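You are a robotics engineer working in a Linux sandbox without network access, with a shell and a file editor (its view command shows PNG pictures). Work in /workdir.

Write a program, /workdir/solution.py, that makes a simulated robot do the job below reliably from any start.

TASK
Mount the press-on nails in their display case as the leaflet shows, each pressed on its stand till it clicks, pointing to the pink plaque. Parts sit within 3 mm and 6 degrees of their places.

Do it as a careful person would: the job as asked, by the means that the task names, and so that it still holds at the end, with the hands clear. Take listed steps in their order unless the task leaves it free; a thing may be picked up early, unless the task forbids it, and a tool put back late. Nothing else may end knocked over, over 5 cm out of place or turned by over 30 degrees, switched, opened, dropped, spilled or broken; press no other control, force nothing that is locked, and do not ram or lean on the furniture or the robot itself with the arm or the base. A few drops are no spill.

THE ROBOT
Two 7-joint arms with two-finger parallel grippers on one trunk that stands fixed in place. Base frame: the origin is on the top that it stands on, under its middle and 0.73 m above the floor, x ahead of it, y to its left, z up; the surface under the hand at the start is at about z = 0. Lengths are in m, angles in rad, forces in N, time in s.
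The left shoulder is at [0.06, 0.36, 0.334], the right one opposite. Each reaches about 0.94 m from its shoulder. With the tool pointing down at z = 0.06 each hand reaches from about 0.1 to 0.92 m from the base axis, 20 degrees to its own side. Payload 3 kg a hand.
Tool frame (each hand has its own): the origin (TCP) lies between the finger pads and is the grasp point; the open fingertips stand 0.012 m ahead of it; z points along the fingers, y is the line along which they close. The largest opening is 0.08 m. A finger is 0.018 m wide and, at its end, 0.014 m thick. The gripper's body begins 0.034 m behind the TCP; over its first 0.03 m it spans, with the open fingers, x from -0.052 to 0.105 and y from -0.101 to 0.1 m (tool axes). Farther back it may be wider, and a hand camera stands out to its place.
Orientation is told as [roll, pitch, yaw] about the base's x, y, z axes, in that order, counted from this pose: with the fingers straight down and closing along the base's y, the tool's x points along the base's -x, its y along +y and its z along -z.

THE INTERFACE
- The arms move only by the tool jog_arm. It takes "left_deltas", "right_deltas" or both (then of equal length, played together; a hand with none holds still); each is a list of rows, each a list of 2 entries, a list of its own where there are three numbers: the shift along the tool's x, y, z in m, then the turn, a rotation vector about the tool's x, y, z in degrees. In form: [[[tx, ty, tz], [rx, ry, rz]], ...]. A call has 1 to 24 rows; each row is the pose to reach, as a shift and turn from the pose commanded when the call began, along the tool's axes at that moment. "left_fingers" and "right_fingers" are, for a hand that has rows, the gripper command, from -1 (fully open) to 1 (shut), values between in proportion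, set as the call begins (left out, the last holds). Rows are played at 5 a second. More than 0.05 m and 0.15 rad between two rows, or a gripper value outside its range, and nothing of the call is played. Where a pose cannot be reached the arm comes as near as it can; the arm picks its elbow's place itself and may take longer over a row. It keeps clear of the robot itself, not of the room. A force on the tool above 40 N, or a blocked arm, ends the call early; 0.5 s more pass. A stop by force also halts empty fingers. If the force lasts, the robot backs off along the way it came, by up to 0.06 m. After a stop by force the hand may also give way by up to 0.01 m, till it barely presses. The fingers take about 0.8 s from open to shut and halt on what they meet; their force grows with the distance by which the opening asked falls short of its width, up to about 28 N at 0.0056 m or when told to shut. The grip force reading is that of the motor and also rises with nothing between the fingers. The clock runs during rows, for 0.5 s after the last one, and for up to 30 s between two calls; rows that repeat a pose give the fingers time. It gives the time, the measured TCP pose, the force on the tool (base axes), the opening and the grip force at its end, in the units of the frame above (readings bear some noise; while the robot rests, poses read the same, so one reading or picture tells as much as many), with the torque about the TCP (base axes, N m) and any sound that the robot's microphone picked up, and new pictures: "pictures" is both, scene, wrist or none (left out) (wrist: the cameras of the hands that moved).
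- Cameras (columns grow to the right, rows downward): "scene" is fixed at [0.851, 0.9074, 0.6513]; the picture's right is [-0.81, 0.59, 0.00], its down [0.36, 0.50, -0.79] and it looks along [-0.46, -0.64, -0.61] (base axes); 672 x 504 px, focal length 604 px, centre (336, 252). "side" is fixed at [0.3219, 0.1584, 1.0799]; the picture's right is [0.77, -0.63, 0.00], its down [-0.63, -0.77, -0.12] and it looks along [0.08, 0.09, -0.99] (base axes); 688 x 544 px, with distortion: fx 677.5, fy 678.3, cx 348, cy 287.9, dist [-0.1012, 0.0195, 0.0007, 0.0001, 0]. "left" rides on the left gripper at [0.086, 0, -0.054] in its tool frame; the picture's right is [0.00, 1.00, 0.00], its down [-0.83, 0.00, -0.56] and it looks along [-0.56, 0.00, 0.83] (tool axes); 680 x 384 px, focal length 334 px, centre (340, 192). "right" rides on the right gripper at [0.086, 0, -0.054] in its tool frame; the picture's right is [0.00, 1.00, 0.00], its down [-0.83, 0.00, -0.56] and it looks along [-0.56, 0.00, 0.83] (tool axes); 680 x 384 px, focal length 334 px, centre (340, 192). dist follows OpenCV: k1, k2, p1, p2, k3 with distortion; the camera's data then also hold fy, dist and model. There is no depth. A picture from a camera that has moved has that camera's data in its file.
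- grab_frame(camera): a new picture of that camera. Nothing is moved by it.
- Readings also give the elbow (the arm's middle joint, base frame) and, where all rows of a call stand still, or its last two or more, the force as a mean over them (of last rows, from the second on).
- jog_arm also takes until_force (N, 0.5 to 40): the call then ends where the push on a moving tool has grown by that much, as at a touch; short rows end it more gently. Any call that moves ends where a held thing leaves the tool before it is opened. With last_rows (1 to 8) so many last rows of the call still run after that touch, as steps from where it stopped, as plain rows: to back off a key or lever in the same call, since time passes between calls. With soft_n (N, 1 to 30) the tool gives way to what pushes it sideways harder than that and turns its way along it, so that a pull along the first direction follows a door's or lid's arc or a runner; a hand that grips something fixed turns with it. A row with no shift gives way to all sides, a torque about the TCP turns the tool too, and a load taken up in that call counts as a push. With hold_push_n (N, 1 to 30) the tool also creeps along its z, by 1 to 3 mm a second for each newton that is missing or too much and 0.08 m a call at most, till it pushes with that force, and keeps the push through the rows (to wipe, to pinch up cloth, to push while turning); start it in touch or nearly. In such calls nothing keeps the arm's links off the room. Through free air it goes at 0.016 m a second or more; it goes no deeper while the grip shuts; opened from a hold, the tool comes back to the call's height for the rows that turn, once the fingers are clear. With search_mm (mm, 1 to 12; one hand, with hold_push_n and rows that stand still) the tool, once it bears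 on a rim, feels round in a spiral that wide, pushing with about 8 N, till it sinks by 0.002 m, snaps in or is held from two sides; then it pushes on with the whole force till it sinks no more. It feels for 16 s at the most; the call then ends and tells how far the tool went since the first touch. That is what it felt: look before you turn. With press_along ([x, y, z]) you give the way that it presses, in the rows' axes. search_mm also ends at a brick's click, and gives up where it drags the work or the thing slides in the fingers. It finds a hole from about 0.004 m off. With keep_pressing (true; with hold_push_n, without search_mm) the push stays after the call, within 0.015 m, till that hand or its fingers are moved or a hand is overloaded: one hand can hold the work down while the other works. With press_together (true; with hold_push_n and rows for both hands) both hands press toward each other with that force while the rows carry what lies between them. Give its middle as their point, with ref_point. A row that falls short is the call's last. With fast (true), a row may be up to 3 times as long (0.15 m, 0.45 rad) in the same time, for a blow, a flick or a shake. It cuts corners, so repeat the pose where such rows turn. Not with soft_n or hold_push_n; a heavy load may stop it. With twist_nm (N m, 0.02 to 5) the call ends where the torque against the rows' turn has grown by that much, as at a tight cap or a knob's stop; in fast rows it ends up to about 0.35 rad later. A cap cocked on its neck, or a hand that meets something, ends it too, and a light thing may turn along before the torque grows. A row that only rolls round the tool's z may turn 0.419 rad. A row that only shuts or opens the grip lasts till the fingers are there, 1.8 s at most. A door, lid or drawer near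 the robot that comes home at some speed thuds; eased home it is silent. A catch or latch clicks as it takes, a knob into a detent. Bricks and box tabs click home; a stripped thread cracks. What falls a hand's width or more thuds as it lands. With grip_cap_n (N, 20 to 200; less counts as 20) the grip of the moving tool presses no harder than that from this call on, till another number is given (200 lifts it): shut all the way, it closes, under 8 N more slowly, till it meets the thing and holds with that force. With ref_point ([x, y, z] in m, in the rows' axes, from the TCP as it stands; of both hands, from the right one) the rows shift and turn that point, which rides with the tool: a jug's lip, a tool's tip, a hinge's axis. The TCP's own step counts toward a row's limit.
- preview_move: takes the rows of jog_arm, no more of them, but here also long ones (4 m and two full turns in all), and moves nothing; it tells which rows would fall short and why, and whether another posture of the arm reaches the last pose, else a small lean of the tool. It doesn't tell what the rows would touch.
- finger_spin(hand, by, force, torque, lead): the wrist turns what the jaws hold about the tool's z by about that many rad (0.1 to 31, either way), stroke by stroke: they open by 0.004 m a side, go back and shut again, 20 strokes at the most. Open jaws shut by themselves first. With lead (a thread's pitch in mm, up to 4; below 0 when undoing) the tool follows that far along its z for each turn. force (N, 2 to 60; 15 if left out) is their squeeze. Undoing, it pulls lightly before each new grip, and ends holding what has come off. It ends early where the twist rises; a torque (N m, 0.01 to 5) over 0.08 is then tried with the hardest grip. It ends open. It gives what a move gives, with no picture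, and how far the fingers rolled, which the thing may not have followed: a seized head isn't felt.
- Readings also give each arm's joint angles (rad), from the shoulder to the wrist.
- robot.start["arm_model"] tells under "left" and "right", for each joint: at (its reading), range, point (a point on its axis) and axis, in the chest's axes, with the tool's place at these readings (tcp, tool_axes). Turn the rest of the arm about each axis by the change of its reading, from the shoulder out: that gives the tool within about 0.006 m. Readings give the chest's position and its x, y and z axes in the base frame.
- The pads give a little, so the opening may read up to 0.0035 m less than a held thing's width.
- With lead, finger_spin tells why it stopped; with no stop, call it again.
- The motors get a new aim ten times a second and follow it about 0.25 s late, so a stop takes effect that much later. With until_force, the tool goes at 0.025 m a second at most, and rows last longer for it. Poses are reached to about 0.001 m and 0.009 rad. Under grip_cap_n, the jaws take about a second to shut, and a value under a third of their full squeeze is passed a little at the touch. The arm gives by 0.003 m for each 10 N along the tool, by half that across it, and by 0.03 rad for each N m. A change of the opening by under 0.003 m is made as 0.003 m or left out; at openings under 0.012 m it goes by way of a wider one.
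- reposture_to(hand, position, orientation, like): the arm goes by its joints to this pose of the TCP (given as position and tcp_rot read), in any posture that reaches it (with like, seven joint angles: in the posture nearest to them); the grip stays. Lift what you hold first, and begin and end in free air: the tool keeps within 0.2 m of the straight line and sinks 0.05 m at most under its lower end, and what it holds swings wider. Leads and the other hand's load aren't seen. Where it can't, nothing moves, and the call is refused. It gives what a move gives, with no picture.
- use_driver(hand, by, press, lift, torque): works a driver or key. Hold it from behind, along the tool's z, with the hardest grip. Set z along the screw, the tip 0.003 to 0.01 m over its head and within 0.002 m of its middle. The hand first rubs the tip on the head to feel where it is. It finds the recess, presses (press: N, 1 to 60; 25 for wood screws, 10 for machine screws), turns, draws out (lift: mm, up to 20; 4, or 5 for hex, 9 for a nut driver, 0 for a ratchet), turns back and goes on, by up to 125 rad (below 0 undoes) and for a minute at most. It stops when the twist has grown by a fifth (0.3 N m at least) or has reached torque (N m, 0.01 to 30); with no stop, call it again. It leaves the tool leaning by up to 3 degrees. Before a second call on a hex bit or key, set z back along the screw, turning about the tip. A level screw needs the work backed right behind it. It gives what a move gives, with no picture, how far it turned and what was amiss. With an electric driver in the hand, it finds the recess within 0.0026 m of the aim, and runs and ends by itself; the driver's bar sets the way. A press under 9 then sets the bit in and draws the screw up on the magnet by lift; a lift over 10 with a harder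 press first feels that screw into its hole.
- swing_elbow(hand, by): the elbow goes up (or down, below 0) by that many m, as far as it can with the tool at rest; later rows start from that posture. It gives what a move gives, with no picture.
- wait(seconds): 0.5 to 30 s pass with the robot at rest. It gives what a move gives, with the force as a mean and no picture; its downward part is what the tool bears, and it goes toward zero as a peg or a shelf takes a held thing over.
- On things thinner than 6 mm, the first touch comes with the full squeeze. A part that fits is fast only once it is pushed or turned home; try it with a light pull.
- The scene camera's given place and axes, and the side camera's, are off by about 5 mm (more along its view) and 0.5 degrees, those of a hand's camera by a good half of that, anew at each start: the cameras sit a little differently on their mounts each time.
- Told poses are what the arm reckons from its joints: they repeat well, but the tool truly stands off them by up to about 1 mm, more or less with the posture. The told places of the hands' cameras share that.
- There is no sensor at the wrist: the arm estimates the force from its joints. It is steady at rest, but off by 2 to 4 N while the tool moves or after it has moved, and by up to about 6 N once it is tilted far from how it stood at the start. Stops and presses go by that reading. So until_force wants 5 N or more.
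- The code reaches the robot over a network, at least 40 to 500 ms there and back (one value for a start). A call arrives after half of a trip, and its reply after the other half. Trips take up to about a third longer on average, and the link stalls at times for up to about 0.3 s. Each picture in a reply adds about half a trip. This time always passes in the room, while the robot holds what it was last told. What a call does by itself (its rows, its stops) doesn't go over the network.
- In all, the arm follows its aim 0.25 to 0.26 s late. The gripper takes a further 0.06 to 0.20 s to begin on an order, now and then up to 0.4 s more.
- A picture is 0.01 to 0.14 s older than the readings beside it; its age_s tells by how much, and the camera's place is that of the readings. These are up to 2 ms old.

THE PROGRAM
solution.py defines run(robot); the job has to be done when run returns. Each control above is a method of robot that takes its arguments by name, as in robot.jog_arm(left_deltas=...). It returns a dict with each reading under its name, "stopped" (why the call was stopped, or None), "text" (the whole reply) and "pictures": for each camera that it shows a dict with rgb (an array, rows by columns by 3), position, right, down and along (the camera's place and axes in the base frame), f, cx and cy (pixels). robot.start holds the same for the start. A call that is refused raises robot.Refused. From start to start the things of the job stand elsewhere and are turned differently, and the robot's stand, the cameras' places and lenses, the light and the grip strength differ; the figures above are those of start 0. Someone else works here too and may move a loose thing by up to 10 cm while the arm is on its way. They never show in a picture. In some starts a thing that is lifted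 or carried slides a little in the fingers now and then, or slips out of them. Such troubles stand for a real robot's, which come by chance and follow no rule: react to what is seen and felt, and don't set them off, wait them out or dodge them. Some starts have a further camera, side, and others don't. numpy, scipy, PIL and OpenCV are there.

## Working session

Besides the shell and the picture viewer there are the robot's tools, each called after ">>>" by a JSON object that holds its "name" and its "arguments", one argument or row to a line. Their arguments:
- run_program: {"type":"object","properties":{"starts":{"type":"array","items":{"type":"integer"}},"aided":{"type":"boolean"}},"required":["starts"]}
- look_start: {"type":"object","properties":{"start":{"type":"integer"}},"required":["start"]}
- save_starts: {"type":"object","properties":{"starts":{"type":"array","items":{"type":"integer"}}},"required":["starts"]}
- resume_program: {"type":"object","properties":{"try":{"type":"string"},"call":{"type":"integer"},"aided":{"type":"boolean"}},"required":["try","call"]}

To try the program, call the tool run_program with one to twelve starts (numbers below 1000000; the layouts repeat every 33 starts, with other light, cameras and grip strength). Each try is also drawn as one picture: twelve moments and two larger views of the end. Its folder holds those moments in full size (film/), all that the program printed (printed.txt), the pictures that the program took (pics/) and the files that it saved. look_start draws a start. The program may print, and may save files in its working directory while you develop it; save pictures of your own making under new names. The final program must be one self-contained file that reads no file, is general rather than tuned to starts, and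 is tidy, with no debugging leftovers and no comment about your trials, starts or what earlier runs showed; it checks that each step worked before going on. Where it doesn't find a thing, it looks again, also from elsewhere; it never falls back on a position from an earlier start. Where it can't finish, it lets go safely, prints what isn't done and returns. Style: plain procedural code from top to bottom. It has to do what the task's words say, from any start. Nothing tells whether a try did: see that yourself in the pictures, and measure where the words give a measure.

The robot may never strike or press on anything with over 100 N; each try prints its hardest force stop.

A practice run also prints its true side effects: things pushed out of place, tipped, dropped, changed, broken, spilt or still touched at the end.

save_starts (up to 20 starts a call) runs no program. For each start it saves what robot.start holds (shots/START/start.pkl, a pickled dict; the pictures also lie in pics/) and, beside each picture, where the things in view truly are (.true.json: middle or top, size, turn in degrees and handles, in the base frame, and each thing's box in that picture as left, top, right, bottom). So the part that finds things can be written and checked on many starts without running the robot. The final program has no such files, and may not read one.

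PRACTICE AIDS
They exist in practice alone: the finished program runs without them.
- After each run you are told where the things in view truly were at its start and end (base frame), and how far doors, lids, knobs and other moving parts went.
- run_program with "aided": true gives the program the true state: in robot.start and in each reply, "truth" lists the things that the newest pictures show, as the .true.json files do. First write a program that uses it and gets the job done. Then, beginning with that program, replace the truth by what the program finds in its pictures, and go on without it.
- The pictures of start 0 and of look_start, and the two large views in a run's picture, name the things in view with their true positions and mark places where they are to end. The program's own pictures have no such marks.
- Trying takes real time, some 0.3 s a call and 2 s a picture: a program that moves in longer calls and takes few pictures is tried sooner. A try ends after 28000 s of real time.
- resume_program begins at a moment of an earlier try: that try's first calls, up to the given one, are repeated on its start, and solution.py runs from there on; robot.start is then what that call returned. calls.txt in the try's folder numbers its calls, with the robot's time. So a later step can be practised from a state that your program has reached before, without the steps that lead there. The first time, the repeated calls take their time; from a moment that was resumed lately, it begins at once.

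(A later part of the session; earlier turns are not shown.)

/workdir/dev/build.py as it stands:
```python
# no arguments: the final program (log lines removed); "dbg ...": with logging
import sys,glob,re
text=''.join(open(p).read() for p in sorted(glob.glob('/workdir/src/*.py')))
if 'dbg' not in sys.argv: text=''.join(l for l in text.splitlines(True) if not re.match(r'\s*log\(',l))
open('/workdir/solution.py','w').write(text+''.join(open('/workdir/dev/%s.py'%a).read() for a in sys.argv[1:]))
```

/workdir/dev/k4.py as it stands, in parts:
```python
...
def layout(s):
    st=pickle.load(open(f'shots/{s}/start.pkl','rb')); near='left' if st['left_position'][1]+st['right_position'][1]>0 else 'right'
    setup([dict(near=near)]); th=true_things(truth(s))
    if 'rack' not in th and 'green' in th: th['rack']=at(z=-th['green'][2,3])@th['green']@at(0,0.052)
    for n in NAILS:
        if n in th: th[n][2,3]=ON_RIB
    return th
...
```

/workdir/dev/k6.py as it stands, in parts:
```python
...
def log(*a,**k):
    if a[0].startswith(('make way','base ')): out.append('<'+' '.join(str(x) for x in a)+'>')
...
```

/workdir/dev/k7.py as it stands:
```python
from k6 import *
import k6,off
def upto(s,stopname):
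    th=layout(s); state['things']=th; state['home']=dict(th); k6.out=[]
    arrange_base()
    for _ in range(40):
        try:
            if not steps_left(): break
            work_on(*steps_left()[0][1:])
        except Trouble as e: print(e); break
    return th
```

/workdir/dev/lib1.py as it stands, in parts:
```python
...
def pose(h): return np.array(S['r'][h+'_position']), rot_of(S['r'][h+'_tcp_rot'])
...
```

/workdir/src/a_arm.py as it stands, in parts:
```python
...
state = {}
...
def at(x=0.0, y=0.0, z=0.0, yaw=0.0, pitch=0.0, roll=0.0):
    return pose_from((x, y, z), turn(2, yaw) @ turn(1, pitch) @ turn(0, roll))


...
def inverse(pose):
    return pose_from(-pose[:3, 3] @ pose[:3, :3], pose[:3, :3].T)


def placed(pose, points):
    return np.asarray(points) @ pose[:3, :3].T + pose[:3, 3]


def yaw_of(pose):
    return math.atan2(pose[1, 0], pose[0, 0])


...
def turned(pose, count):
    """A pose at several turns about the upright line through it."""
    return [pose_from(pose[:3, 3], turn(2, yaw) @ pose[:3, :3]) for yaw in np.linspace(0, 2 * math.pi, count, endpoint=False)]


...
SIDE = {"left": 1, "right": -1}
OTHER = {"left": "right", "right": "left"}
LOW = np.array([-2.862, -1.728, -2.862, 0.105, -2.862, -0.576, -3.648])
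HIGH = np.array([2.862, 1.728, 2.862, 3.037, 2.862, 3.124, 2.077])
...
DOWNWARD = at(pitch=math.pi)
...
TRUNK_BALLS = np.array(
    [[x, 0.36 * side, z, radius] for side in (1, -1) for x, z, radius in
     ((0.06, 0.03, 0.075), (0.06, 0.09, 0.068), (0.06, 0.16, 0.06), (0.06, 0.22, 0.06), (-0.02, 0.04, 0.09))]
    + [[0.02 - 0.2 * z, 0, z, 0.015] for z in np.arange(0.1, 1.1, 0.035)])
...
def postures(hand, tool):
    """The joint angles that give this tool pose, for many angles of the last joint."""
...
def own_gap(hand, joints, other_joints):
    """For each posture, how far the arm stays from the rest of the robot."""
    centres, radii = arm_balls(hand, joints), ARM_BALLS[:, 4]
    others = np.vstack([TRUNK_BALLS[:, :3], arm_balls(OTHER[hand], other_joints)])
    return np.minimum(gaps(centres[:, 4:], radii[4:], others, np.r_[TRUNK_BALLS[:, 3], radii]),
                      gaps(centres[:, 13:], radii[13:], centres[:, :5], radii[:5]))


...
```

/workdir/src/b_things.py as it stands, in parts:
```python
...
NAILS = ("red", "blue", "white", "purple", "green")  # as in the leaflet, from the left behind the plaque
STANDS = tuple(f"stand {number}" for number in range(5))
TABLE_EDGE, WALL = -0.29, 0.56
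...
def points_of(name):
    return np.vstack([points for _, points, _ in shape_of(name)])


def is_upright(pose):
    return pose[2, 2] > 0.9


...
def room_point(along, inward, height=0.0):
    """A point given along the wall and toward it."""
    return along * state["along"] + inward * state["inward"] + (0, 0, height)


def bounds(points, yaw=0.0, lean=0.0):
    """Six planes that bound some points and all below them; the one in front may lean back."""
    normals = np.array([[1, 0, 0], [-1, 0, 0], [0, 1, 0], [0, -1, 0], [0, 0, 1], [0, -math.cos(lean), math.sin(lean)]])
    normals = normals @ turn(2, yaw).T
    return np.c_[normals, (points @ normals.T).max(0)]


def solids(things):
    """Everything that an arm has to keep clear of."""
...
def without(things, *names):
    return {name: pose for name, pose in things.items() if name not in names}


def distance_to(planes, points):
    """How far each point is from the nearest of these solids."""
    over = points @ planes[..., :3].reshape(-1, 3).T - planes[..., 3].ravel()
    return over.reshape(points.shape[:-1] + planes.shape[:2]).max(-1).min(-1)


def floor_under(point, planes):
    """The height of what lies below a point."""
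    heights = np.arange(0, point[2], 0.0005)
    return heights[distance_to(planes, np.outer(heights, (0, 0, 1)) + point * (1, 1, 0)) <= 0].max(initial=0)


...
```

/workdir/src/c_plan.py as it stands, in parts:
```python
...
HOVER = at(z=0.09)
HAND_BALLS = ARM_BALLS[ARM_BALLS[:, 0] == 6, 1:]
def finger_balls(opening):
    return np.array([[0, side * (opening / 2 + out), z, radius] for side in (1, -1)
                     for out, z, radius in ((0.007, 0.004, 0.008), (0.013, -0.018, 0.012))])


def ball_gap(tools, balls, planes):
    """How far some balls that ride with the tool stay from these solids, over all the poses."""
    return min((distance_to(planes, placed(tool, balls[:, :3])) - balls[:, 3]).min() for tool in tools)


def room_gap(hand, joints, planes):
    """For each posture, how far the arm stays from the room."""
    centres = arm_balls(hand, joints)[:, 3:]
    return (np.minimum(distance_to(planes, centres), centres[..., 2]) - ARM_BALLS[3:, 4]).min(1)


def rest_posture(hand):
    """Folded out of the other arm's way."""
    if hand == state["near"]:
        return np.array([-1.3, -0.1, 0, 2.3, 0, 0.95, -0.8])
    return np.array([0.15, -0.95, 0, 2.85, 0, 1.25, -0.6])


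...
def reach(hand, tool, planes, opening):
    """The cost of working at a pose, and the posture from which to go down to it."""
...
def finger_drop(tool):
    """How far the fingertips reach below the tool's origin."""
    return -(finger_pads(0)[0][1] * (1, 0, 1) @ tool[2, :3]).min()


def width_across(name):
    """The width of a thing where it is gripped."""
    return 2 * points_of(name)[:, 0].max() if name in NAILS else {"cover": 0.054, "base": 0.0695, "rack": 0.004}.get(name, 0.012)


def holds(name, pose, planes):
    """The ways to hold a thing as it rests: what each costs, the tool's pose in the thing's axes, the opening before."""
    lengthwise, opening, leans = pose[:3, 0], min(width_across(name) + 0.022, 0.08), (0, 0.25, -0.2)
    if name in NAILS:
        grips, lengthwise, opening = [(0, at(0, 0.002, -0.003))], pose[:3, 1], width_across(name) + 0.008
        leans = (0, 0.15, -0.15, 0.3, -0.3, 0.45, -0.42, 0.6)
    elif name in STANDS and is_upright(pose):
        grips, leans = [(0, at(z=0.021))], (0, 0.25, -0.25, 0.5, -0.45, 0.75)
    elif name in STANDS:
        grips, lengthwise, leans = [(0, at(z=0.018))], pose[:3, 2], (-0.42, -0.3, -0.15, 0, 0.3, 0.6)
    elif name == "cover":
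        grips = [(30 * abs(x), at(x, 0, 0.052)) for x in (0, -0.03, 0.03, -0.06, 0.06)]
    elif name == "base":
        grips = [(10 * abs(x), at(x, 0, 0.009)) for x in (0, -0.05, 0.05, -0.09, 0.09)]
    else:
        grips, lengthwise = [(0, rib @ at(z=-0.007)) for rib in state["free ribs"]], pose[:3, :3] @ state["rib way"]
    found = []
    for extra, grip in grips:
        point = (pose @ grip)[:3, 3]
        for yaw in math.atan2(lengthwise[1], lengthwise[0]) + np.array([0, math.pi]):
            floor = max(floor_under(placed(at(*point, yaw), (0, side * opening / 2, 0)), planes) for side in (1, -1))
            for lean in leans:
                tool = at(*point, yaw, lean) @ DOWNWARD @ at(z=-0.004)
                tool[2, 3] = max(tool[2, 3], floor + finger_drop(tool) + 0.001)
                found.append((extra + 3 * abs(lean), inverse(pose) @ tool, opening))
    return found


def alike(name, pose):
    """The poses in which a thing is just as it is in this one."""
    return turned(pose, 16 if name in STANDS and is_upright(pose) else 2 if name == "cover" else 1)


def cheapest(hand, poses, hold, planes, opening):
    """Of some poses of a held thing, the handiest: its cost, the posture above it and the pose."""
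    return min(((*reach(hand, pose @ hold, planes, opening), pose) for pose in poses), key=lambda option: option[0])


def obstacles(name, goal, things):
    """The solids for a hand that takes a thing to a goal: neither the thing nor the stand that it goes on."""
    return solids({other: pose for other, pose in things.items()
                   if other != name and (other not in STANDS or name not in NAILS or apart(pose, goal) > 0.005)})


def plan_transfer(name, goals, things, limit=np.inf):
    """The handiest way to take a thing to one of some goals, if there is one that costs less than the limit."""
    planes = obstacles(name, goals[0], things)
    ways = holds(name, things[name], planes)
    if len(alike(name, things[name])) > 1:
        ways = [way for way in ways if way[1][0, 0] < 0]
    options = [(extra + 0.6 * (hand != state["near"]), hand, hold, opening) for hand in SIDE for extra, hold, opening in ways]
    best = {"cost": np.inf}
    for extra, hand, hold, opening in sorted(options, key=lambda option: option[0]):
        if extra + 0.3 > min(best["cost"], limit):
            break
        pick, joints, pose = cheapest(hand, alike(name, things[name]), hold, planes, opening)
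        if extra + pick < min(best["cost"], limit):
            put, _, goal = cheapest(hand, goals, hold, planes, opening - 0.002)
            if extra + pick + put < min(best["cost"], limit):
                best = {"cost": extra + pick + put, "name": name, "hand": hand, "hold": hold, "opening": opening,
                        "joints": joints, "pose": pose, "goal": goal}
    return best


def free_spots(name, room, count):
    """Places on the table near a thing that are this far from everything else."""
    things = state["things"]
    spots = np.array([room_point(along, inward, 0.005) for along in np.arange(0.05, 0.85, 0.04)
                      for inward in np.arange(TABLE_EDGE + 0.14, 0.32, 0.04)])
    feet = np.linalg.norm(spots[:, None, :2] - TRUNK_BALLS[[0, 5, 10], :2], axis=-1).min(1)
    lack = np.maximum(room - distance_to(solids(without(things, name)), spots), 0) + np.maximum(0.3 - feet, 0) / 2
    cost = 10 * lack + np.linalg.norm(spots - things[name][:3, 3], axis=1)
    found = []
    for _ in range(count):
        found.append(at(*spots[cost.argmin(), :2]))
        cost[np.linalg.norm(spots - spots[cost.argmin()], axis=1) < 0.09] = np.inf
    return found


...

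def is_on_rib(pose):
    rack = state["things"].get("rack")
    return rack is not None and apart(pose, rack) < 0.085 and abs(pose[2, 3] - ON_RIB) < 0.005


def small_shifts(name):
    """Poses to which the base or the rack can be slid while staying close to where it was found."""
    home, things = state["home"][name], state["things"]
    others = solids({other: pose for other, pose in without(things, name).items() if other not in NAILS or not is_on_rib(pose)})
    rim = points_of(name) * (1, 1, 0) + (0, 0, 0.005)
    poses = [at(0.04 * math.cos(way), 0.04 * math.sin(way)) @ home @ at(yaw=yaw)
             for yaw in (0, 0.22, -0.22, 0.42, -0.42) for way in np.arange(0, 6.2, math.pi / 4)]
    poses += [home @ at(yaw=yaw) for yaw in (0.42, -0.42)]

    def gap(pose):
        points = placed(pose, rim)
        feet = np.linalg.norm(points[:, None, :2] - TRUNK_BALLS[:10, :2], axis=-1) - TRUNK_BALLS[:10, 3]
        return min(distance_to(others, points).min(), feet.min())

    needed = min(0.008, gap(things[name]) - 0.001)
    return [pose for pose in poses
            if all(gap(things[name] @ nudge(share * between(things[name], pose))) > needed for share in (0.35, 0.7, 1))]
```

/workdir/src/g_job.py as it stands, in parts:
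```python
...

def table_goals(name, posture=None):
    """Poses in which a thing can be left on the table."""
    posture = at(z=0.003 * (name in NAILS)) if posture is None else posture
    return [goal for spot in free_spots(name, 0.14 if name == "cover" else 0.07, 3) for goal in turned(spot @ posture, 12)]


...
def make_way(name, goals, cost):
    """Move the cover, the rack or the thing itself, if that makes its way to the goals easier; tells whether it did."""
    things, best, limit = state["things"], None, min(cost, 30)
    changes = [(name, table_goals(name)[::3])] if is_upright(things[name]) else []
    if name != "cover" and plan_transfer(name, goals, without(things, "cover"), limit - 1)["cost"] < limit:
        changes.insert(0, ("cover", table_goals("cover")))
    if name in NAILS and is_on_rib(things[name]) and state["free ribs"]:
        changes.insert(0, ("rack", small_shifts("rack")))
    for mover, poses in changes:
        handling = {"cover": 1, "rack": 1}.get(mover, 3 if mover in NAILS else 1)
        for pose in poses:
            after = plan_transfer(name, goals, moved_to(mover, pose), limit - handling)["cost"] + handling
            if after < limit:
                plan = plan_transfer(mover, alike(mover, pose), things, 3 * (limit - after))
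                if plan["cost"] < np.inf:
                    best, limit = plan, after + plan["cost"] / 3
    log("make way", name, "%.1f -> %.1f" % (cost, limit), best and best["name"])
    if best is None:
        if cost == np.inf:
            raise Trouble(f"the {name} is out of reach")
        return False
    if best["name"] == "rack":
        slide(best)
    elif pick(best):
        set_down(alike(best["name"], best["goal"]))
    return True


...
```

```bash
cd /workdir/dev && cat >> k7.py <<'E'
def why(hand,tool,planes,opening):
    way=[at(z=r)@tool for r in (0,.03,.06)]
    fi=ball_gap(way,finger_balls(opening),planes); hb=ball_gap(way,HAND_BALLS,planes)
    o='fi %.3f hb %.3f'%(fi,hb)
    for t in (tool,HOVER@tool):
        j=postures(hand,t); j=j[np.abs(j[:,2])<1.5]
        if not len(j): o+=' | no ik'; continue
        sl=np.minimum(j-LOW,HIGH-j).min(1); own=own_gap(hand,j,rest_posture(OTHER[hand])); rm=room_gap(hand,j,planes)
        k=np.minimum(np.minimum(sl/.14,own/.028),1+(rm-.003)/.02).argmax(); o+=' | sl %.2f own %.3f room %.3f'%(sl[k],own[k],rm[k])
    return o
E
cat > /tmp/t.py <<'E'
import sys; sys.path.insert(0,'/workdir/dev')
from k7 import *
for s,name in ((16,'stand 3'),(9,'stand 1'),(15,'stand 0')):
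    th=layout(s); state['things']=th
    print('==',s,{k:np.round(v[:2,3],2).tolist() for k,v in th.items() if k not in NAILS})
    pl=solids(without(th,*[n for n in STANDS]))
    res=[]
    for h in SIDE:
      for lean in (-1.0,-.8,-.6,-.45,-.25,0,.25,.5,.75,1,1.2):
        c=[(reach(h,p@at(z=.021,pitch=lean)@DOWNWARD@at(z=-.004),pl,.034)[0],round(math.degrees(yaw_of(p)))) for p in turned(th[name],32)]
        if min(c)[0]<99: print(h,lean,'%.1f %d'%min(c),sum(x[0]<99 for x in c))
E
OMP_NUM_THREADS=1 python3 /tmp/t.py
```

```text
== 16 {'base': [0.36, -0.2], 'stand 0': [0.22, -0.17], 'stand 1': [0.31, -0.11], 'stand 2': [0.12, -0.06], 'stand 3': [0.17, -0.32], 'stand 4': [0.09, -0.11], 'cover': [0.59, -0.26], 'leaflet': [0.62, 0.03], 'rack': [0.45, -0.48]}
== 9 {'base': [0.32, -0.25], 'stand 0': [0.23, -0.09], 'stand 1': [0.08, -0.05], 'stand 2': [0.29, -0.42], 'stand 3': [0.38, -0.19], 'stand 4': [0.35, -0.11], 'cover': [0.15, -0.27], 'leaflet': [0.65, -0.08], 'rack': [0.49, -0.37]}
== 15 {'base': [0.36, -0.27], 'stand 0': [0.2, -0.33], 'stand 1': [0.2, -0.08], 'stand 2': [0.51, -0.2], 'stand 3': [0.15, -0.17], 'stand 4': [0.12, -0.24], 'cover': [0.3, -0.12], 'leaflet': [0.58, 0.04], 'rack': [0.57, -0.35]}
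left 0.5 1.7 71 2
```

```bash
cd /workdir/dev && cat > /tmp/t.py <<'E'
import sys; sys.path.insert(0,'/workdir/dev')
from k7 import *
for s,name in ((16,'stand 3'),(9,'stand 1'),(15,'stand 0')):
    th=layout(s); state['things']=th
    print('==',s,th[name][:3,3])
    pl=solids(without(th,*[n for n in STANDS]))
    res=[]
    for h in SIDE:
      for lean in (-1.0,-.8,-.6,-.45,-.25,0,.25,.5,.75,1,1.2):
        for p in turned(th[name],32):
            tool=p@at(z=.021,pitch=lean)@DOWNWARD@at(z=-.004)
            w=why(h,tool,pl,.034); v=[float(x) for x in re.findall(r'-?\d+\.\d+',w)]
            if len(v)==8: res.append((min(v[0]/.003,v[1]/.003,v[2]/.05,v[3]/.023,v[4]/.003,v[5]/.14,v[6]/.028,v[7]/.003),h,lean,round(math.degrees(yaw_of(p))),w))
    for r in sorted(res)[::-1][:8]: print('%.2f'%r[0],*r[1:])
E
OMP_NUM_THREADS=1 python3 /tmp/t.py
```

```text
== 16 [ 0.17 -0.32  0.  ]
1.00 right 1 73 fi 0.067 hb 0.011 | sl 0.21 own 0.023 room 0.003 | sl 0.17 own 0.029 room 0.072
1.00 right 1 62 fi 0.071 hb 0.011 | sl 0.15 own 0.033 room 0.003 | sl 0.18 own 0.034 room 0.072
1.00 right 1 50 fi 0.074 hb 0.012 | sl 0.18 own 0.033 room 0.003 | sl 0.19 own 0.034 room 0.072
1.00 right 1 39 fi 0.069 hb 0.004 | sl 0.20 own 0.034 room 0.003 | sl 0.19 own 0.035 room 0.072
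1.00 right 1 28 fi 0.065 hb 0.009 | sl 0.20 own 0.034 room 0.003 | sl 0.18 own 0.035 room 0.072
1.00 right 1 16 fi 0.062 hb 0.011 | sl 0.20 own 0.034 room 0.003 | sl 0.19 own 0.035 room 0.072
1.00 right 1 5 fi 0.060 hb 0.011 | sl 0.19 own 0.034 room 0.003 | sl 0.18 own 0.035 room 0.072
1.00 right 1 -6 fi 0.059 hb 0.011 | sl 0.24 own 0.034 room 0.003 | sl 0.19 own 0.035 room 0.072
== 9 [ 0.08 -0.05  0.  ]
0.67 right 1 -40 fi 0.013 hb 0.002 | sl 0.27 own 0.062 room 0.002 | sl 0.28 own 0.076 room 0.032
0.67 left 1 -40 fi 0.013 hb 0.002 | sl 0.98 own 0.062 room 0.002 | sl 0.91 own 0.076 room 0.032
-0.00 right 1 -7 fi -0.000 hb 0.002 | sl 0.43 own 0.061 room 0.002 | sl 0.35 own 0.075 room 0.034
0.00 right 1 -29 fi 0.009 hb 0.000 | sl 0.18 own 0.034 room 0.000 | sl 0.15 own 0.076 room 0.028
-0.00 right 0.75 -7 fi -0.000 hb 0.000 | sl 0.33 own 0.037 room 0.000 | sl 0.24 own 0.050 room 0.030
0.00 right 0.75 -18 fi 0.004 hb 0.000 | sl 0.29 own 0.036 room 0.000 | sl 0.18 own 0.049 room 0.030
0.00 right 0.75 -29 fi 0.009 hb 0.000 | sl 0.18 own 0.035 room 0.000 | sl 0.18 own 0.049 room 0.030
0.00 right 0.75 -40 fi 0.013 hb 0.000 | sl 0.28 own 0.036 room 0.000 | sl 0.32 own 0.050 room 0.030
== 15 [ 0.2  -0.33  0.  ]
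1.18 left 0.5 60 fi 0.020 hb 0.013 | sl 0.20 own 0.029 room 0.013 | sl 0.23 own 0.033 room 0.056
1.17 left 0.5 71 fi 0.017 hb 0.013 | sl 0.28 own 0.027 room 0.013 | sl 0.28 own 0.035 room 0.056
1.00 right 1 -42 fi 0.011 hb 0.005 | sl 0.23 own 0.045 room 0.003 | sl 0.23 own 0.055 room 0.054
1.00 right 1 -53 fi 0.013 hb 0.011 | sl 0.14 own 0.026 room 0.003 | sl 0.19 own 0.041 room 0.058
0.89 left 0.5 48 fi 0.024 hb 0.013 | sl 0.45 own 0.021 room 0.013 | sl 0.15 own 0.025 room 0.056
0.82 left 0.5 -19 fi 0.018 hb 0.013 | sl 0.31 own 0.020 room 0.013 | sl 0.24 own 0.023 room 0.074
0.75 left -0.25 -165 fi 0.036 hb 0.015 | sl 0.62 own 0.039 room 0.015 | sl 0.66 own 0.021 room 0.058
0.75 left -0.25 -177 fi 0.031 hb 0.015 | sl 0.48 own 0.039 room 0.015 | sl 0.31 own 0.021 room 0.061
```

```bash
cd /workdir && ls shots/16 shots/16/pics runs | head -80
```

```text
runs:
003_start9
004_start4
005_start10
006_start10
007_start10
008_start10
009_start10
010_start10
011_start10
012_start10
013_start10
014_start10
015_start10
016_start10
017_start121
017_start154
017_start187
017_start22
017_start55
017_start88
018_start5
019_start10
020_start10
021_start5
022_start5
022_start6
023_start33
023_start34
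023_start35
023_start36
023_start37
023_start38
023_start39
023_start40
023_start41
023_start42
023_start43
023_start44
024_start10
025_start11
025_start13
025_start29
025_start32
026_start11
027_start11
028_start16

shots/16:
pics
start.pkl

shots/16/pics:
000_left.json
000_left.png
000_left.true.json
000_right.json
000_right.png
000_right.true.json
000_scene.json
000_scene.png
000_scene.true.json
000_side.json
000_side.png
000_side.true.json
```

View /workdir/shots/16/pics/000_scene.png

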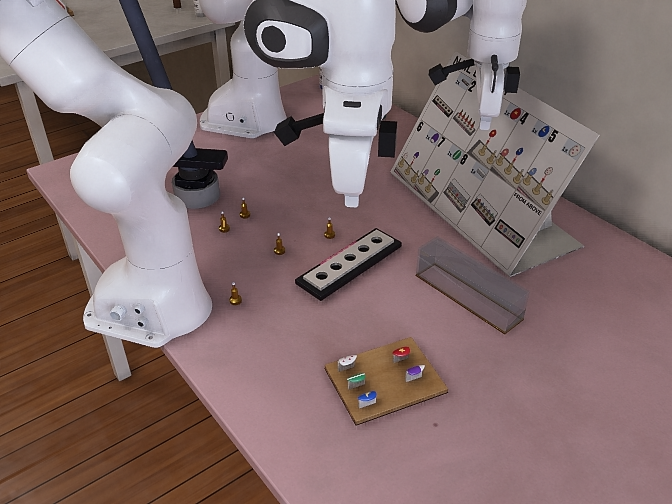

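View /workdir/shots/9/pics/000_scene.png

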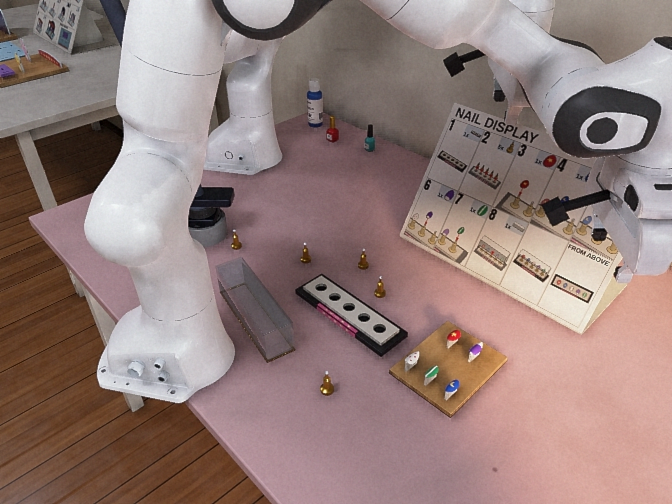

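```bash
cd /workdir && cat runs/028_start16/printed.txt | cut -c1-220 | head -50; cat dev/exp_gap.py | head -40
```

```text
r (0.06, -0.36) 1.0 B y0 R198 g24(23,7) | B y60 R191 g19(28,8) | B y120 R181 g14(28,8) | B y180 R180 g15(20,7) | B y240 R184 g16(24,8) | X
r (0.06, -0.36) 0.2 B y0 R198 g24(23,7) | B y60 R191 g18(28,8) | B y120 R170 g11(28,8) | B y180 R182 g15(20,7) | B y240 R184 g17(24,8) | X
l (0.06, -0.36) 1.1 - y0 R177 g6(23,7) | B y60 R164 g13(17,39) | X | - y180 R166 g15(17,39) | - y240 R166 g15(17,39) | - y300 R166 g16(17,39)
r (0, 0) -0.6 B y0 R112 g-3(23,12) | - y60 R70 g10(28,12) | B y120 R86 g3(14,16) | - y180 R70 g13(20,12) | - y240 R70 g8(14,16) | B y300 R87 g5(24,13)
l (0, 0) 0.0 B y0 R108 g-4(23,12) | B y60 R135 g3(13,16) | - y120 R70 g2(28,13) | - y180 R70 g15(20,12) | - y240 R70 g3(24,13) | - y300 R70 g2(24,13)
calls 116 pics 0 real 241 cpu 3
def _run(robot):
    begin(robot); near=state['near']; s=SIDE[near]
    for hand in SIDE: rise(hand,.34)
    state['things']={'leaflet':at(.75,0,0,math.pi/2)}; planes=solids(state['things'])
    for h,c,ang in ((near,(.06,.36*s),-s*1.0),(near,(.06,.36*s),-s*.2),(OTHER[near],(.06,.36*s),-s*1.1),(near,(0,0),s*.6),(OTHER[near],(0,0),0)):
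        d=np.array([math.cos(ang),math.sin(ang),0]); out=[]
        for yaw in np.arange(0,6.2,math.pi/3):
            for lean in (0,):
                for R in (.2,.23,.26):
                    tool=at(*(np.r_[c,.125]+R*d),ang+yaw,lean)@DOWNWARD
                    q,cost=usable_postures(h,tool,planes)
                    if len(q): break
                else: continue
                try: travel(h,q[cost.argmin()])
                except Trouble as e: out.append('X'); continue
                r=jog(h,at(*(-(R-.07)*d))@tool,until_force=8,step=.01)
                q=joints_of(h); g=own_gap(h,q[None],joints_of(OTHER[h]))[0]
                C=arm_balls(h,q); O=np.vstack([TRUNK_BALLS,np.c_[arm_balls(OTHER[h],joints_of(OTHER[h])),ARM_BALLS[:,4]]])
                D=np.linalg.norm(C[4:,None]-O[:,:3],axis=-1)-ARM_BALLS[4:,4,None]-O[:,3]; i,j=np.unravel_index(D.argmin(),D.shape)
                why='F' if r['stopped'] else 'B' if 'body' in r['text'] else 'J' if 'joint' in r['text'].split('out of reach')[-1][:120] and 'out of reach' in r['text'] else '-'
                out.append('%s y%.0f R%.0f g%.0f(%d,%d)'%(why,math.degrees(yaw),1000*np.linalg.norm(tool_of(h)[:2,3]-c),1000*g,i+4,j))
                jog(h,tool)
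        print(h[0],c,'%.1f'%ang,' | '.join(out))
```

```bash
cd /workdir && python3 - <<'E'
s=open('src/c_plan.py').read()
old=s[s.index("def holds("):s.index("def alike(")]
new='''def holds(name, pose, planes):
    """The ways to hold a thing as it rests: what each costs, the tool's pose in the thing's axes, the opening before."""
    lengthwise, spare, leans = pose[:3, 0], 0.022, (0, 0.25, -0.2)
    if name in NAILS:
        grips, lengthwise, spare = [(0, at(0, 0.002, -0.003))], pose[:3, 1], 0.008
        leans = (0, 0.15, -0.15, 0.3, -0.3, 0.45, -0.42, 0.6)
    elif name in STANDS and is_upright(pose):
        grips, leans = [(0, at(z=0.021)), (2, at(z=0.027))], (0, 0.25, -0.25, 0.5, -0.45, 0.75, 1)
    elif name in STANDS:
        grips, lengthwise, leans = [(0, at(z=0.018))], pose[:3, 2], (-0.42, -0.3, -0.15, 0, 0.3, 0.6)
    elif name == "cover":
        grips = [(30 * abs(x), at(x, 0, 0.052)) for x in (0, -0.03, 0.03, -0.06, 0.06, -0.09, 0.09)]
        leans += (0.5, -0.45, 0.75, 1)
    elif name == "base":
        grips = [(10 * abs(x), at(x, 0, 0.009)) for x in (0, -0.05, 0.05, -0.09, 0.09)]
    else:
        grips, spare = [(0, rib @ at(z=-0.007)) for rib in state["free ribs"]], 0.011
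        lengthwise = pose[:3, :3] @ state["rib way"]
    found, opening = [], min(width_across(name) + spare, 0.08)
    itself = bounds(placed(pose, points_of(name)), yaw_of(pose))[None]
    for extra, grip in grips:
        point = (pose @ grip)[:3, 3]
        for yaw in math.atan2(lengthwise[1], lengthwise[0]) + np.array([0, math.pi]):
            floor = max(floor_under(placed(at(*point, yaw), (0, side * opening / 2, 0)), planes) for side in (1, -1))
            for lean in leans:
                tool = at(*point, yaw, lean) @ DOWNWARD @ at(z=-0.004)
                tool[2, 3] = max(tool[2, 3], floor + finger_drop(tool) + 0.001)
                if name != "cover" or ball_gap([tool], HAND_BALLS, itself) > 0.003:
                    found.append((extra + 3 * abs(lean), inverse(pose) @ tool, opening))
    return found


'''
s=s.replace(old,new)
s=s.replace('''    return turned(pose, 16 if name in STANDS''','''    return turned(pose, 24 if name in STANDS''')
s=s.replace('''    ways = holds(name, things[name], planes)
''','''    later = obstacles(name, goals[0], without(things, *riders(name)))
    ways = holds(name, things[name], planes)
''').replace("put, _, goal = cheapest(hand, goals, hold, planes, opening - 0.002)","put, _, goal = cheapest(hand, goals, hold, later, opening - 0.002)")
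old=s[s.index("def free_spots("):s.index("def is_on_rib(")]
new='''def free_spots(name, room):
    """Places on the table this far from everything else: near the thing, near the base and between the arms."""
    things = state["things"]
    spots = np.array([room_point(along, inward, 0.005) for along in np.arange(0.05, 0.85, 0.04)
                      for inward in np.arange(TABLE_EDGE + 0.14, 0.32, 0.04)])
    feet = np.linalg.norm(spots[:, None, :2] - TRUNK_BALLS[[0, 5, 10], :2], axis=-1).min(1)
    lack = np.maximum(room - distance_to(solids(without(things, name)), spots), 0) + np.maximum(0.3 - feet, 0) / 2
    found = []
    for middle in (things[name][:3, 3], things["base"][:3, 3], (0.4, 0, 0), (0.4, 0, 0)):
        spot = spots[(10 * lack + np.linalg.norm(spots - middle, axis=1)).argmin()]
        found.append(at(*spot[:2]))
        lack[np.linalg.norm(spots - spot, axis=1) < 0.09] = np.inf
    return found


def riders(name):
    """The nails that go with a thing when it is slid."""
    things = state["things"]
    return [nail for nail in NAILS if name == "rack" and nail in things and is_on_rib(things[nail])]


def moved_to(name, pose):
    """The things as they would be with one of them elsewhere."""
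    things = state["things"]
    return {**things, **{other: pose @ inverse(things[name]) @ things[other] for other in [name] + riders(name)}}


'''
s=s.replace(old,new)
s=s.replace('''    others = solids({other: pose for other, pose in without(things, name).items() if other not in NAILS or not is_on_rib(pose)})
''','''    others = solids(without(things, name, *riders("rack")))
''')
open('src/c_plan.py','w').write(s)
s=open('src/g_job.py').read()
s=s.replace('''def table_goals(name, posture=None):''','''def table_goals(name, posture=None, turns=12):''').replace('''free_spots(name, 0.14 if name == "cover" else 0.07, 3) for goal in turned(spot @ posture, 12)]''','''free_spots(name, 0.14 if name == "cover" else 0.07) for goal in turned(spot @ posture, turns)]''')
s=s.replace('''[(name, table_goals(name)[::3])] if''','''[(name, table_goals(name, turns=1 if name in STANDS else 6))] if''')
open('src/g_job.py','w').write(s)
E
cd dev; (OMP_NUM_THREADS=1 timeout 560 python3 k6.py 2 4 6 14 16 24  > /tmp/k6a.txt 2>&1 &) ; OMP_NUM_THREADS=1 timeout 560 python3 k6.py 28 5 7 9 15 17 > /tmp/k6b.txt 2>&1; sleep 20; cat /tmp/k6a.txt /tmp/k6b.txt
```

```text
2 r <base awkwardness 21.1> <base then 16.1 False> Sl0.7 Sl0.8 Sl1.9 Sl1.9 Sl3.9 Rl1.3 <make way blue 6.4 -> 5.0 blue> Br3.3 down Bl0.9 Wl2.6 Pl2.5 <make way green inf -> 5.9 green> Gr3.7 down Gl1.6 Cl1.6 38s
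4 l <base awkwardness 74.5> <base then 29.6 True> SLIDE base l4.6 Sr1.5 Sl2.4 Sl3.3 <make way stand 3 6.6 -> 3.5 stand 3> Sl0.3 down Sr2.4 <make way stand 0 7.0 -> 3.6 stand 0> Sl0.0 down Sr2.6 Rr1.8 <make way blue 5.4 -> 3.9 rack> SLIDE rack r1.0 Br2.6 <make way white inf -> 5.2 rack> SLIDE rack r0.9 Wr3.9 Pr4.4 Gr3.2 Cr2.4 59s
6 l <base awkwardness 14.4> <base then 9.4 False> Sl0.9 Sr0.8 Sl2.6 Sr2.6 <make way stand 1 7.3 -> 3.1 stand 1> Sl0.0 down Sr2.1 Rr1.2 Br1.8 Wr1.2 <make way purple inf -> 2.3 rack> SLIDE rack r0.9 Pr1.0 Gr2.6 Cr0.6 19s
14 l <base awkwardness 18.4> <base then 13.4 False> Sr1.2 Sr0.9 Sl1.1 Sl1.1 Sl0.7 Rr1.2 <make way blue inf -> 2.9 rack> SLIDE rack l1.2 Br1.5 Wr1.9 Pl0.9 Gr1.6 Cr0.6 23s
16 r <base awkwardness 8.7> <base then 3.7 False> Sr0.5 Sl0.9 Sl1.9 Sl1.6 <make way stand 3 7.7 -> 4.3 stand 3> Sl7.4 down Sl0.9 Rr0.6 Br0.7 Wr1.9 Pr2.1 Gr2.4 Cr0.7 14s
24 l <base awkwardness 13.2> <base then 8.2 False> Sl0.7 Sr1.4 Sl1.5 Sl1.5 Sl1.4 Rr1.2 <make way blue inf -> 2.5 rack> SLIDE rack l0.6 Br1.3 Wr1.6 Pr0.9 Gr0.9 Cr0.6 7s
28 l <base awkwardness 25.3> <base then 20.3 False> Sr1.0 Sr2.0 Sr2.2 Sr2.9 Sl3.0 Rr2.9 <make way blue inf -> 5.6 rack> SLIDE rack l0.3 Br4.5 Wr2.4 Pr3.6 Gr2.0 Cr4.0 37s
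5 l <base awkwardness 23.8> <base then 15.0 True> SLIDE base r2.3 Sl2.5 Sr2.6 Sl2.5 Sl1.8 Sl1.5 Rr1.2 Br2.4 Wr1.4 <make way purple inf -> 2.5 rack> SLIDE rack r0.9 Pr1.2 Gr1.4 Cr0.8 40s
7 l <base awkwardness 13.7> <base then 8.7 False> Sr1.0 Sr1.1 Sr1.6 Sr1.8 Sr2.2 Rl1.1 <make way blue inf -> 2.4 rack> SLIDE rack l0.2 Bl1.4 Wr1.7 Pl1.3 Gl1.3 Cr0.6 8s
9 r <base awkwardness 12.3> <base then 7.3 False> Sl0.7 Sl0.8 Sl0.8 Sr2.2 <make way stand 1 6.2 -> 3.8 stand 1> Sl5.9 down Sl0.9 Rr2.5 Br2.8 Wr3.6 Pr1.8 Gr1.3 Cl4.0 7s
15 r <base awkwardness 16.6> <base then 11.6 False> Sl1.1 Sl1.0 Sl0.8 Sl2.4 <make way stand 0 inf -> 6.3 cover> Cl0.6 down <make way stand 0 5.1 -> 3.0 stand 0> Sl5.1 down Sr0.3 <make way red inf -> 4.3 red> Rr0.7 down Rl1.1 <make way blue 5.1 -> 4.7 blue> Br1.2 down Bl1.3 Wr2.5 Pr0.8 Gr0.3 Cl0.6 60s
17 l <base awkwardness 23.4> <base then 15.1 True> SLIDE base l0.4 Sl0.4 Sl0.5 Sr0.9 Sl1.3 Sr2.0 Rr1.8 Br2.7 Wr1.2 <make way purple inf -> 2.3 rack> SLIDE rack r1.0 Pr1.0 Gr1.6 Cl0.1 35s
```

```bash
cd /workdir && python3 - <<'E'
s=open('src/g_job.py').read()
old=s[s.index("        handling = {"):s.index('    log("make way"')]
new='''        handling, weight = 3 if mover in NAILS else 1, 1 if mover == name else 1 / 3
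        for pose in poses:
            after = plan_transfer(name, goals, moved_to(mover, pose), limit - handling)["cost"] + handling
            if after < limit:
                plan = plan_transfer(mover, alike(mover, pose), things, (limit - after) / weight)
                if plan["cost"] < np.inf:
                    best, limit = plan, after + weight * plan["cost"]
'''
s=s.replace(old,new)
open('src/g_job.py','w').write(s)
E
python3 dev/build.py dbg
```

```text
(no output)
```

>>> {"name": "run_program", "arguments": {
  "starts": [13,29,32,11],
  "aided": true
}}

```text
start 13: the program ran to its end; ended at 940 s after 634 calls; force stops 0; side effects: none; picture: runs/029_start13/film.png
truly, at the start (base frame, m): nail display base middle [0.346, 0.247, 0.011], turned -136.0 degrees; nail stand middle [0.494, 0.365, 0.023], turned -130.0 degrees; nail stand middle [0.238, 0.283, 0.023], turned 176.0 degrees; nail stand middle [0.545, 0.406, 0.023], turned 39.0 degrees; nail stand middle [0.301, 0.329, 0.023], turned 111.0 degrees; nail stand middle [0.352, 0.362, 0.023], turned -56.0 degrees; clear cover middle [0.502, 0.195, 0.034], turned 64.0 degrees; red nail tip middle [0.144, 0.127, 0.03], turned -156.0 degrees; blue nail tip middle [0.052, 0.185, 0.03], turned -156.0 degrees; white nail tip middle [0.126, 0.214, 0.03], turned 24.0 degrees; purple nail tip middle [0.106, 0.107, 0.03], turned 24.0 degrees; green nail tip middle [0.088, 0.201, 0.031], turned -156.0 degrees; leaflet middle [0.607, 0.016, 0.133], turned -137.0 degrees
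truly, at the end (base frame, m): nail display base middle [0.346, 0.248, 0.011], turned -136.0 degrees; nail stand middle [0.494, 0.365, 0.023], turned -130.0 degrees; nail stand middle [0.346, 0.248, 0.037], turned 115.0 degrees; nail stand middle [0.594, 0.38, 0.023], turned 39.0 degrees; nail stand middle [0.374, 0.274, 0.037], turned 5.0 degrees; nail stand middle [0.401, 0.3, 0.037], turned 138.0 degrees; clear cover middle [0.502, 0.195, 0.034], turned 64.0 degrees; red nail tip middle [0.144, 0.127, 0.03], turned -156.0 degrees; blue nail tip middle [0.052, 0.185, 0.03], turned -156.0 degrees; white nail tip middle [0.126, 0.214, 0.03], turned 24.0 degrees; purple nail tip middle [0.106, 0.107, 0.03], turned 24.0 degrees; green nail tip middle [0.088, 0.201, 0.031], turned -156.0 degrees; nail polish bottle middle [0.265, -0.4, 0.037], turned -149.0 degrees; nail drying block middle [0.109, 0.154, 0.016], turned -156.0 degrees; nail polish bottle middle [0.209, -0.506, 0.037], turned -128.0 degrees
stand in hole 4: the stand 2 slipped out of the fingers
stand in hole 4: can't find the stand 2
stand in hole 4: can't find the stand 2
stand in hole 4: can't find the stand 2
stand in hole 4: can't find the stand 2
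stand in hole 4: can't find the stand 2
stand in hole 4: can't find the stand 2
stand in hole 4: can't find the stand 2
stand in hole 4: can't find the stand 2
stand in hole 4: can't find the stand 2
stand in hole 4: can't find the stand 2
stand in hole 4: can't find the stand 2
stand in hole 4: can't find the stand 2
stand in hole 4: can't find the stand 2
Not done: stand in hole 4, stand in hole 5, red nail, blue nail, white nail, purple nail, green nail, cover
calls 634 pics 293 real 1062 cpu 194

start 29: the program ran to its end; ended at 340 s after 209 calls; force stops 0; side effects: none; picture: runs/029_start29/film.png
truly, at the start (base frame, m): nail display base middle [0.446, 0.242, 0.011], turned -29.0 degrees; nail stand middle [0.536, 0.472, 0.023], turned 82.0 degrees; nail stand middle [0.486, 0.417, 0.023], turned -175.0 degrees; nail stand middle [0.254, 0.283, 0.023], turned -132.0 degrees; nail stand middle [0.567, 0.34, 0.023], turned 104.0 degrees; nail stand middle [0.435, 0.435, 0.023], turned 13.0 degrees; clear cover middle [0.311, 0.009, 0.034], turned -135.0 degrees; red nail tip middle [0.196, 0.047, 0.03], turned -172.0 degrees; blue nail tip middle [0.122, 0.127, 0.03], turned -172.0 degrees; white nail tip middle [0.202, 0.135, 0.03], turned 8.0 degrees; purple nail tip middle [0.153, 0.037, 0.03], turned 8.0 degrees; green nail tip middle [0.162, 0.133, 0.031], turned -172.0 degrees; leaflet middle [0.696, 0.108, 0.133], turned -123.0 degrees
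truly, at the end (base frame, m): nail display base middle [0.446, 0.242, 0.011], turned -29.0 degrees; nail stand middle [0.512, 0.206, 0.037], turned -36.0 degrees; nail stand middle [0.445, 0.242, 0.037], turned -172.0 degrees; nail stand middle [0.38, 0.278, 0.037], turned -175.0 degrees; nail stand middle [0.413, 0.26, 0.037], turned -104.0 degrees; nail stand middle [0.479, 0.224, 0.037], turned -29.0 degrees; clear cover middle [0.311, 0.009, 0.034], turned -135.0 degrees; red nail tip middle [0.466, 0.112, 0.003], turned -31.0 degrees; blue nail tip middle [0.122, 0.127, 0.03], turned -172.0 degrees; white nail tip middle [0.202, 0.135, 0.03], turned 8.0 degrees; purple nail tip middle [0.153, 0.037, 0.03], turned 8.0 degrees; green nail tip middle [0.162, 0.133, 0.031], turned -172.0 degrees; leaflet middle [0.696, 0.108, 0.133], turned -123.0 degrees; nail polish bottle middle [0.265, -0.4, 0.037], turned -149.0 degrees; nail drying block middle [0.169, 0.082, 0.016], turned -172.0 degrees; nail polish bottle middle [0.209, -0.506, 0.037], turned -128.0 degrees
red nail: the red nail didn't click
red nail: the red nail didn't click
red nail: the red is out of reach
red nail: the red is out of reach
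red nail: the red is out of reach
red nail: the red is out of reach
red nail: the red is out of reach
red nail: the red is out of reach
red nail: the red is out of reach
red nail: the red is out of reach
red nail: the red is out of reach
red nail: the red is out of reach
Not done: red nail, blue nail, white nail, purple nail, green nail, cover
calls 209 pics 52 real 422 cpu 56

start 32: the program ran to its end; ended at 368 s after 206 calls; force stops 0; side effects: none; picture: runs/029_start32/film.png
truly, at the start (base frame, m): nail display base middle [0.349, 0.226, 0.011], turned 41.0 degrees; nail stand middle [0.489, 0.343, 0.023], turned -16.0 degrees; nail stand middle [0.247, 0.304, 0.023], turned -47.0 degrees; nail stand middle [0.379, 0.403, 0.023], turned 137.0 degrees; nail stand middle [0.353, 0.335, 0.023], turned -42.0 degrees; nail stand middle [0.456, 0.218, 0.023], turned -38.0 degrees; clear cover middle [0.482, 0.078, 0.034], turned 27.0 degrees; red nail tip middle [0.269, -0.055, 0.03], turned -148.0 degrees; blue nail tip middle [0.17, -0.011, 0.03], turned -148.0 degrees; white nail tip middle [0.239, 0.028, 0.03], turned 32.0 degrees; purple nail tip middle [0.234, -0.081, 0.03], turned 32.0 degrees; green nail tip middle [0.204, 0.01, 0.031], turned -148.0 degrees; leaflet middle [0.635, -0.033, 0.133], turned -136.0 degrees
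truly, at the end (base frame, m): nail display base middle [0.349, 0.226, 0.011], turned 41.0 degrees; nail stand middle [0.349, 0.226, 0.037], turned 25.0 degrees; nail stand middle [0.406, 0.276, 0.037], turned 84.0 degrees; nail stand middle [0.377, 0.251, 0.037], turned 120.0 degrees; nail stand middle [0.32, 0.201, 0.037], turned 134.0 degrees; nail stand middle [0.292, 0.177, 0.037], turned -116.0 degrees; clear cover middle [0.482, 0.078, 0.034], turned 27.0 degrees; red nail tip middle [0.293, 0.175, 0.058], turned 41.0 degrees; blue nail tip middle [0.322, 0.2, 0.058], turned 41.0 degrees; white nail tip middle [0.239, 0.028, 0.03], turned 32.0 degrees; purple nail tip middle [0.234, -0.081, 0.03], turned 32.0 degrees; green nail tip middle [0.204, 0.01, 0.031], turned -148.0 degrees; nail drying block middle [0.231, -0.034, 0.016], turned -148.0 degrees; leaflet middle [0.635, -0.033, 0.133], turned -136.0 degrees
white nail: the white is out of reach
white nail: the white is out of reach
white nail: the white is out of reach
white nail: the white is out of reach
white nail: the white is out of reach
white nail: the white is out of reach
white nail: the white is out of reach
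white nail: the white is out of reach
white nail: the white is out of reach
white nail: the white is out of reach
white nail: the white is out of reach
white nail: the white is out of reach
white nail: the white is out of reach
white nail: the white is out of reach
Not done: white nail, purple nail, green nail, cover
calls 206 pics 55 real 519 cpu 137

start 11: the program ran to its end; ended at 940 s after 522 calls; force stops 0; side effects: none; picture: runs/029_start11/film.png
truly, at the start (base frame, m): nail display base middle [0.232, -0.148, 0.011], turned -77.0 degrees; nail stand middle [0.293, -0.415, 0.023], turned -27.0 degrees; nail stand middle [0.331, 0.018, 0.023], turned 30.0 degrees; nail stand middle [0.439, -0.096, 0.023], turned 106.0 degrees; nail stand middle [0.379, -0.309, 0.023], turned 164.0 degrees; nail stand middle [0.388, -0.24, 0.023], turned 121.0 degrees; clear cover middle [0.552, -0.237, 0.034], turned -43.0 degrees; red nail tip middle [0.46, -0.396, 0.03], turned -61.0 degrees; blue nail tip middle [0.412, -0.494, 0.03], turned -61.0 degrees; white nail tip middle [0.376, -0.423, 0.03], turned 119.0 degrees; purple nail tip middle [0.485, -0.432, 0.03], turned 119.0 degrees; green nail tip middle [0.393, -0.459, 0.031], turned -61.0 degrees; leaflet middle [0.652, -0.049, 0.133], turned -40.0 degrees; nail drying block middle [0.438, -0.434, 0.016], turned -61.0 degrees
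truly, at the end (base frame, m): nail display base middle [0.232, -0.148, 0.011], turned -77.0 degrees; nail stand middle [0.293, -0.415, 0.023], turned -27.0 degrees; nail stand middle [0.215, -0.074, 0.037], turned 163.0 degrees; nail stand middle [0.439, -0.096, 0.023], turned 106.0 degrees; nail stand middle [0.379, -0.309, 0.023], turned 164.0 degrees; nail stand middle [0.3, -0.137, 0.007], turned -28.0 degrees; clear cover middle [0.552, -0.237, 0.034], turned -43.0 degrees; red nail tip middle [0.46, -0.396, 0.03], turned -61.0 degrees; blue nail tip middle [0.412, -0.494, 0.03], turned -61.0 degrees; white nail tip middle [0.376, -0.423, 0.03], turned 119.0 degrees; purple nail tip middle [0.485, -0.432, 0.03], turned 119.0 degrees; green nail tip middle [0.393, -0.459, 0.031], turned -61.0 degrees; nail polish bottle middle [0.371, 0.414, 0.037], turned -41.0 degrees; nail polish bottle middle [0.265, 0.47, 0.037], turned -37.0 degrees; skin lotion bottle middle [0.208, 0.576, 0.07], turned -59.0 degrees; nail drying block middle [0.438, -0.434, 0.016], turned -61.0 degrees
stand in hole 2: the stand 3 slipped out of the fingers
stand in hole 2: the stand 3 isn't where it was
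stand in hole 2: can't find the stand 3
stand in hole 2: can't find the stand 3
stand in hole 2: can't find the stand 3
stand in hole 2: can't find the stand 3
stand in hole 2: can't find the stand 3
stand in hole 2: can't find the stand 3
stand in hole 2: can't find the stand 3
stand in hole 2: can't find the stand 3
stand in hole 2: can't find the stand 3
stand in hole 2: can't find the stand 3
stand in hole 2: can't find the stand 3
Not done: stand in hole 2, stand in hole 3, stand in hole 4, stand in hole 5, red nail, blue nail, white nail, purple nail, green nail, cover
calls 522 pics 245 real 962 cpu 165
```

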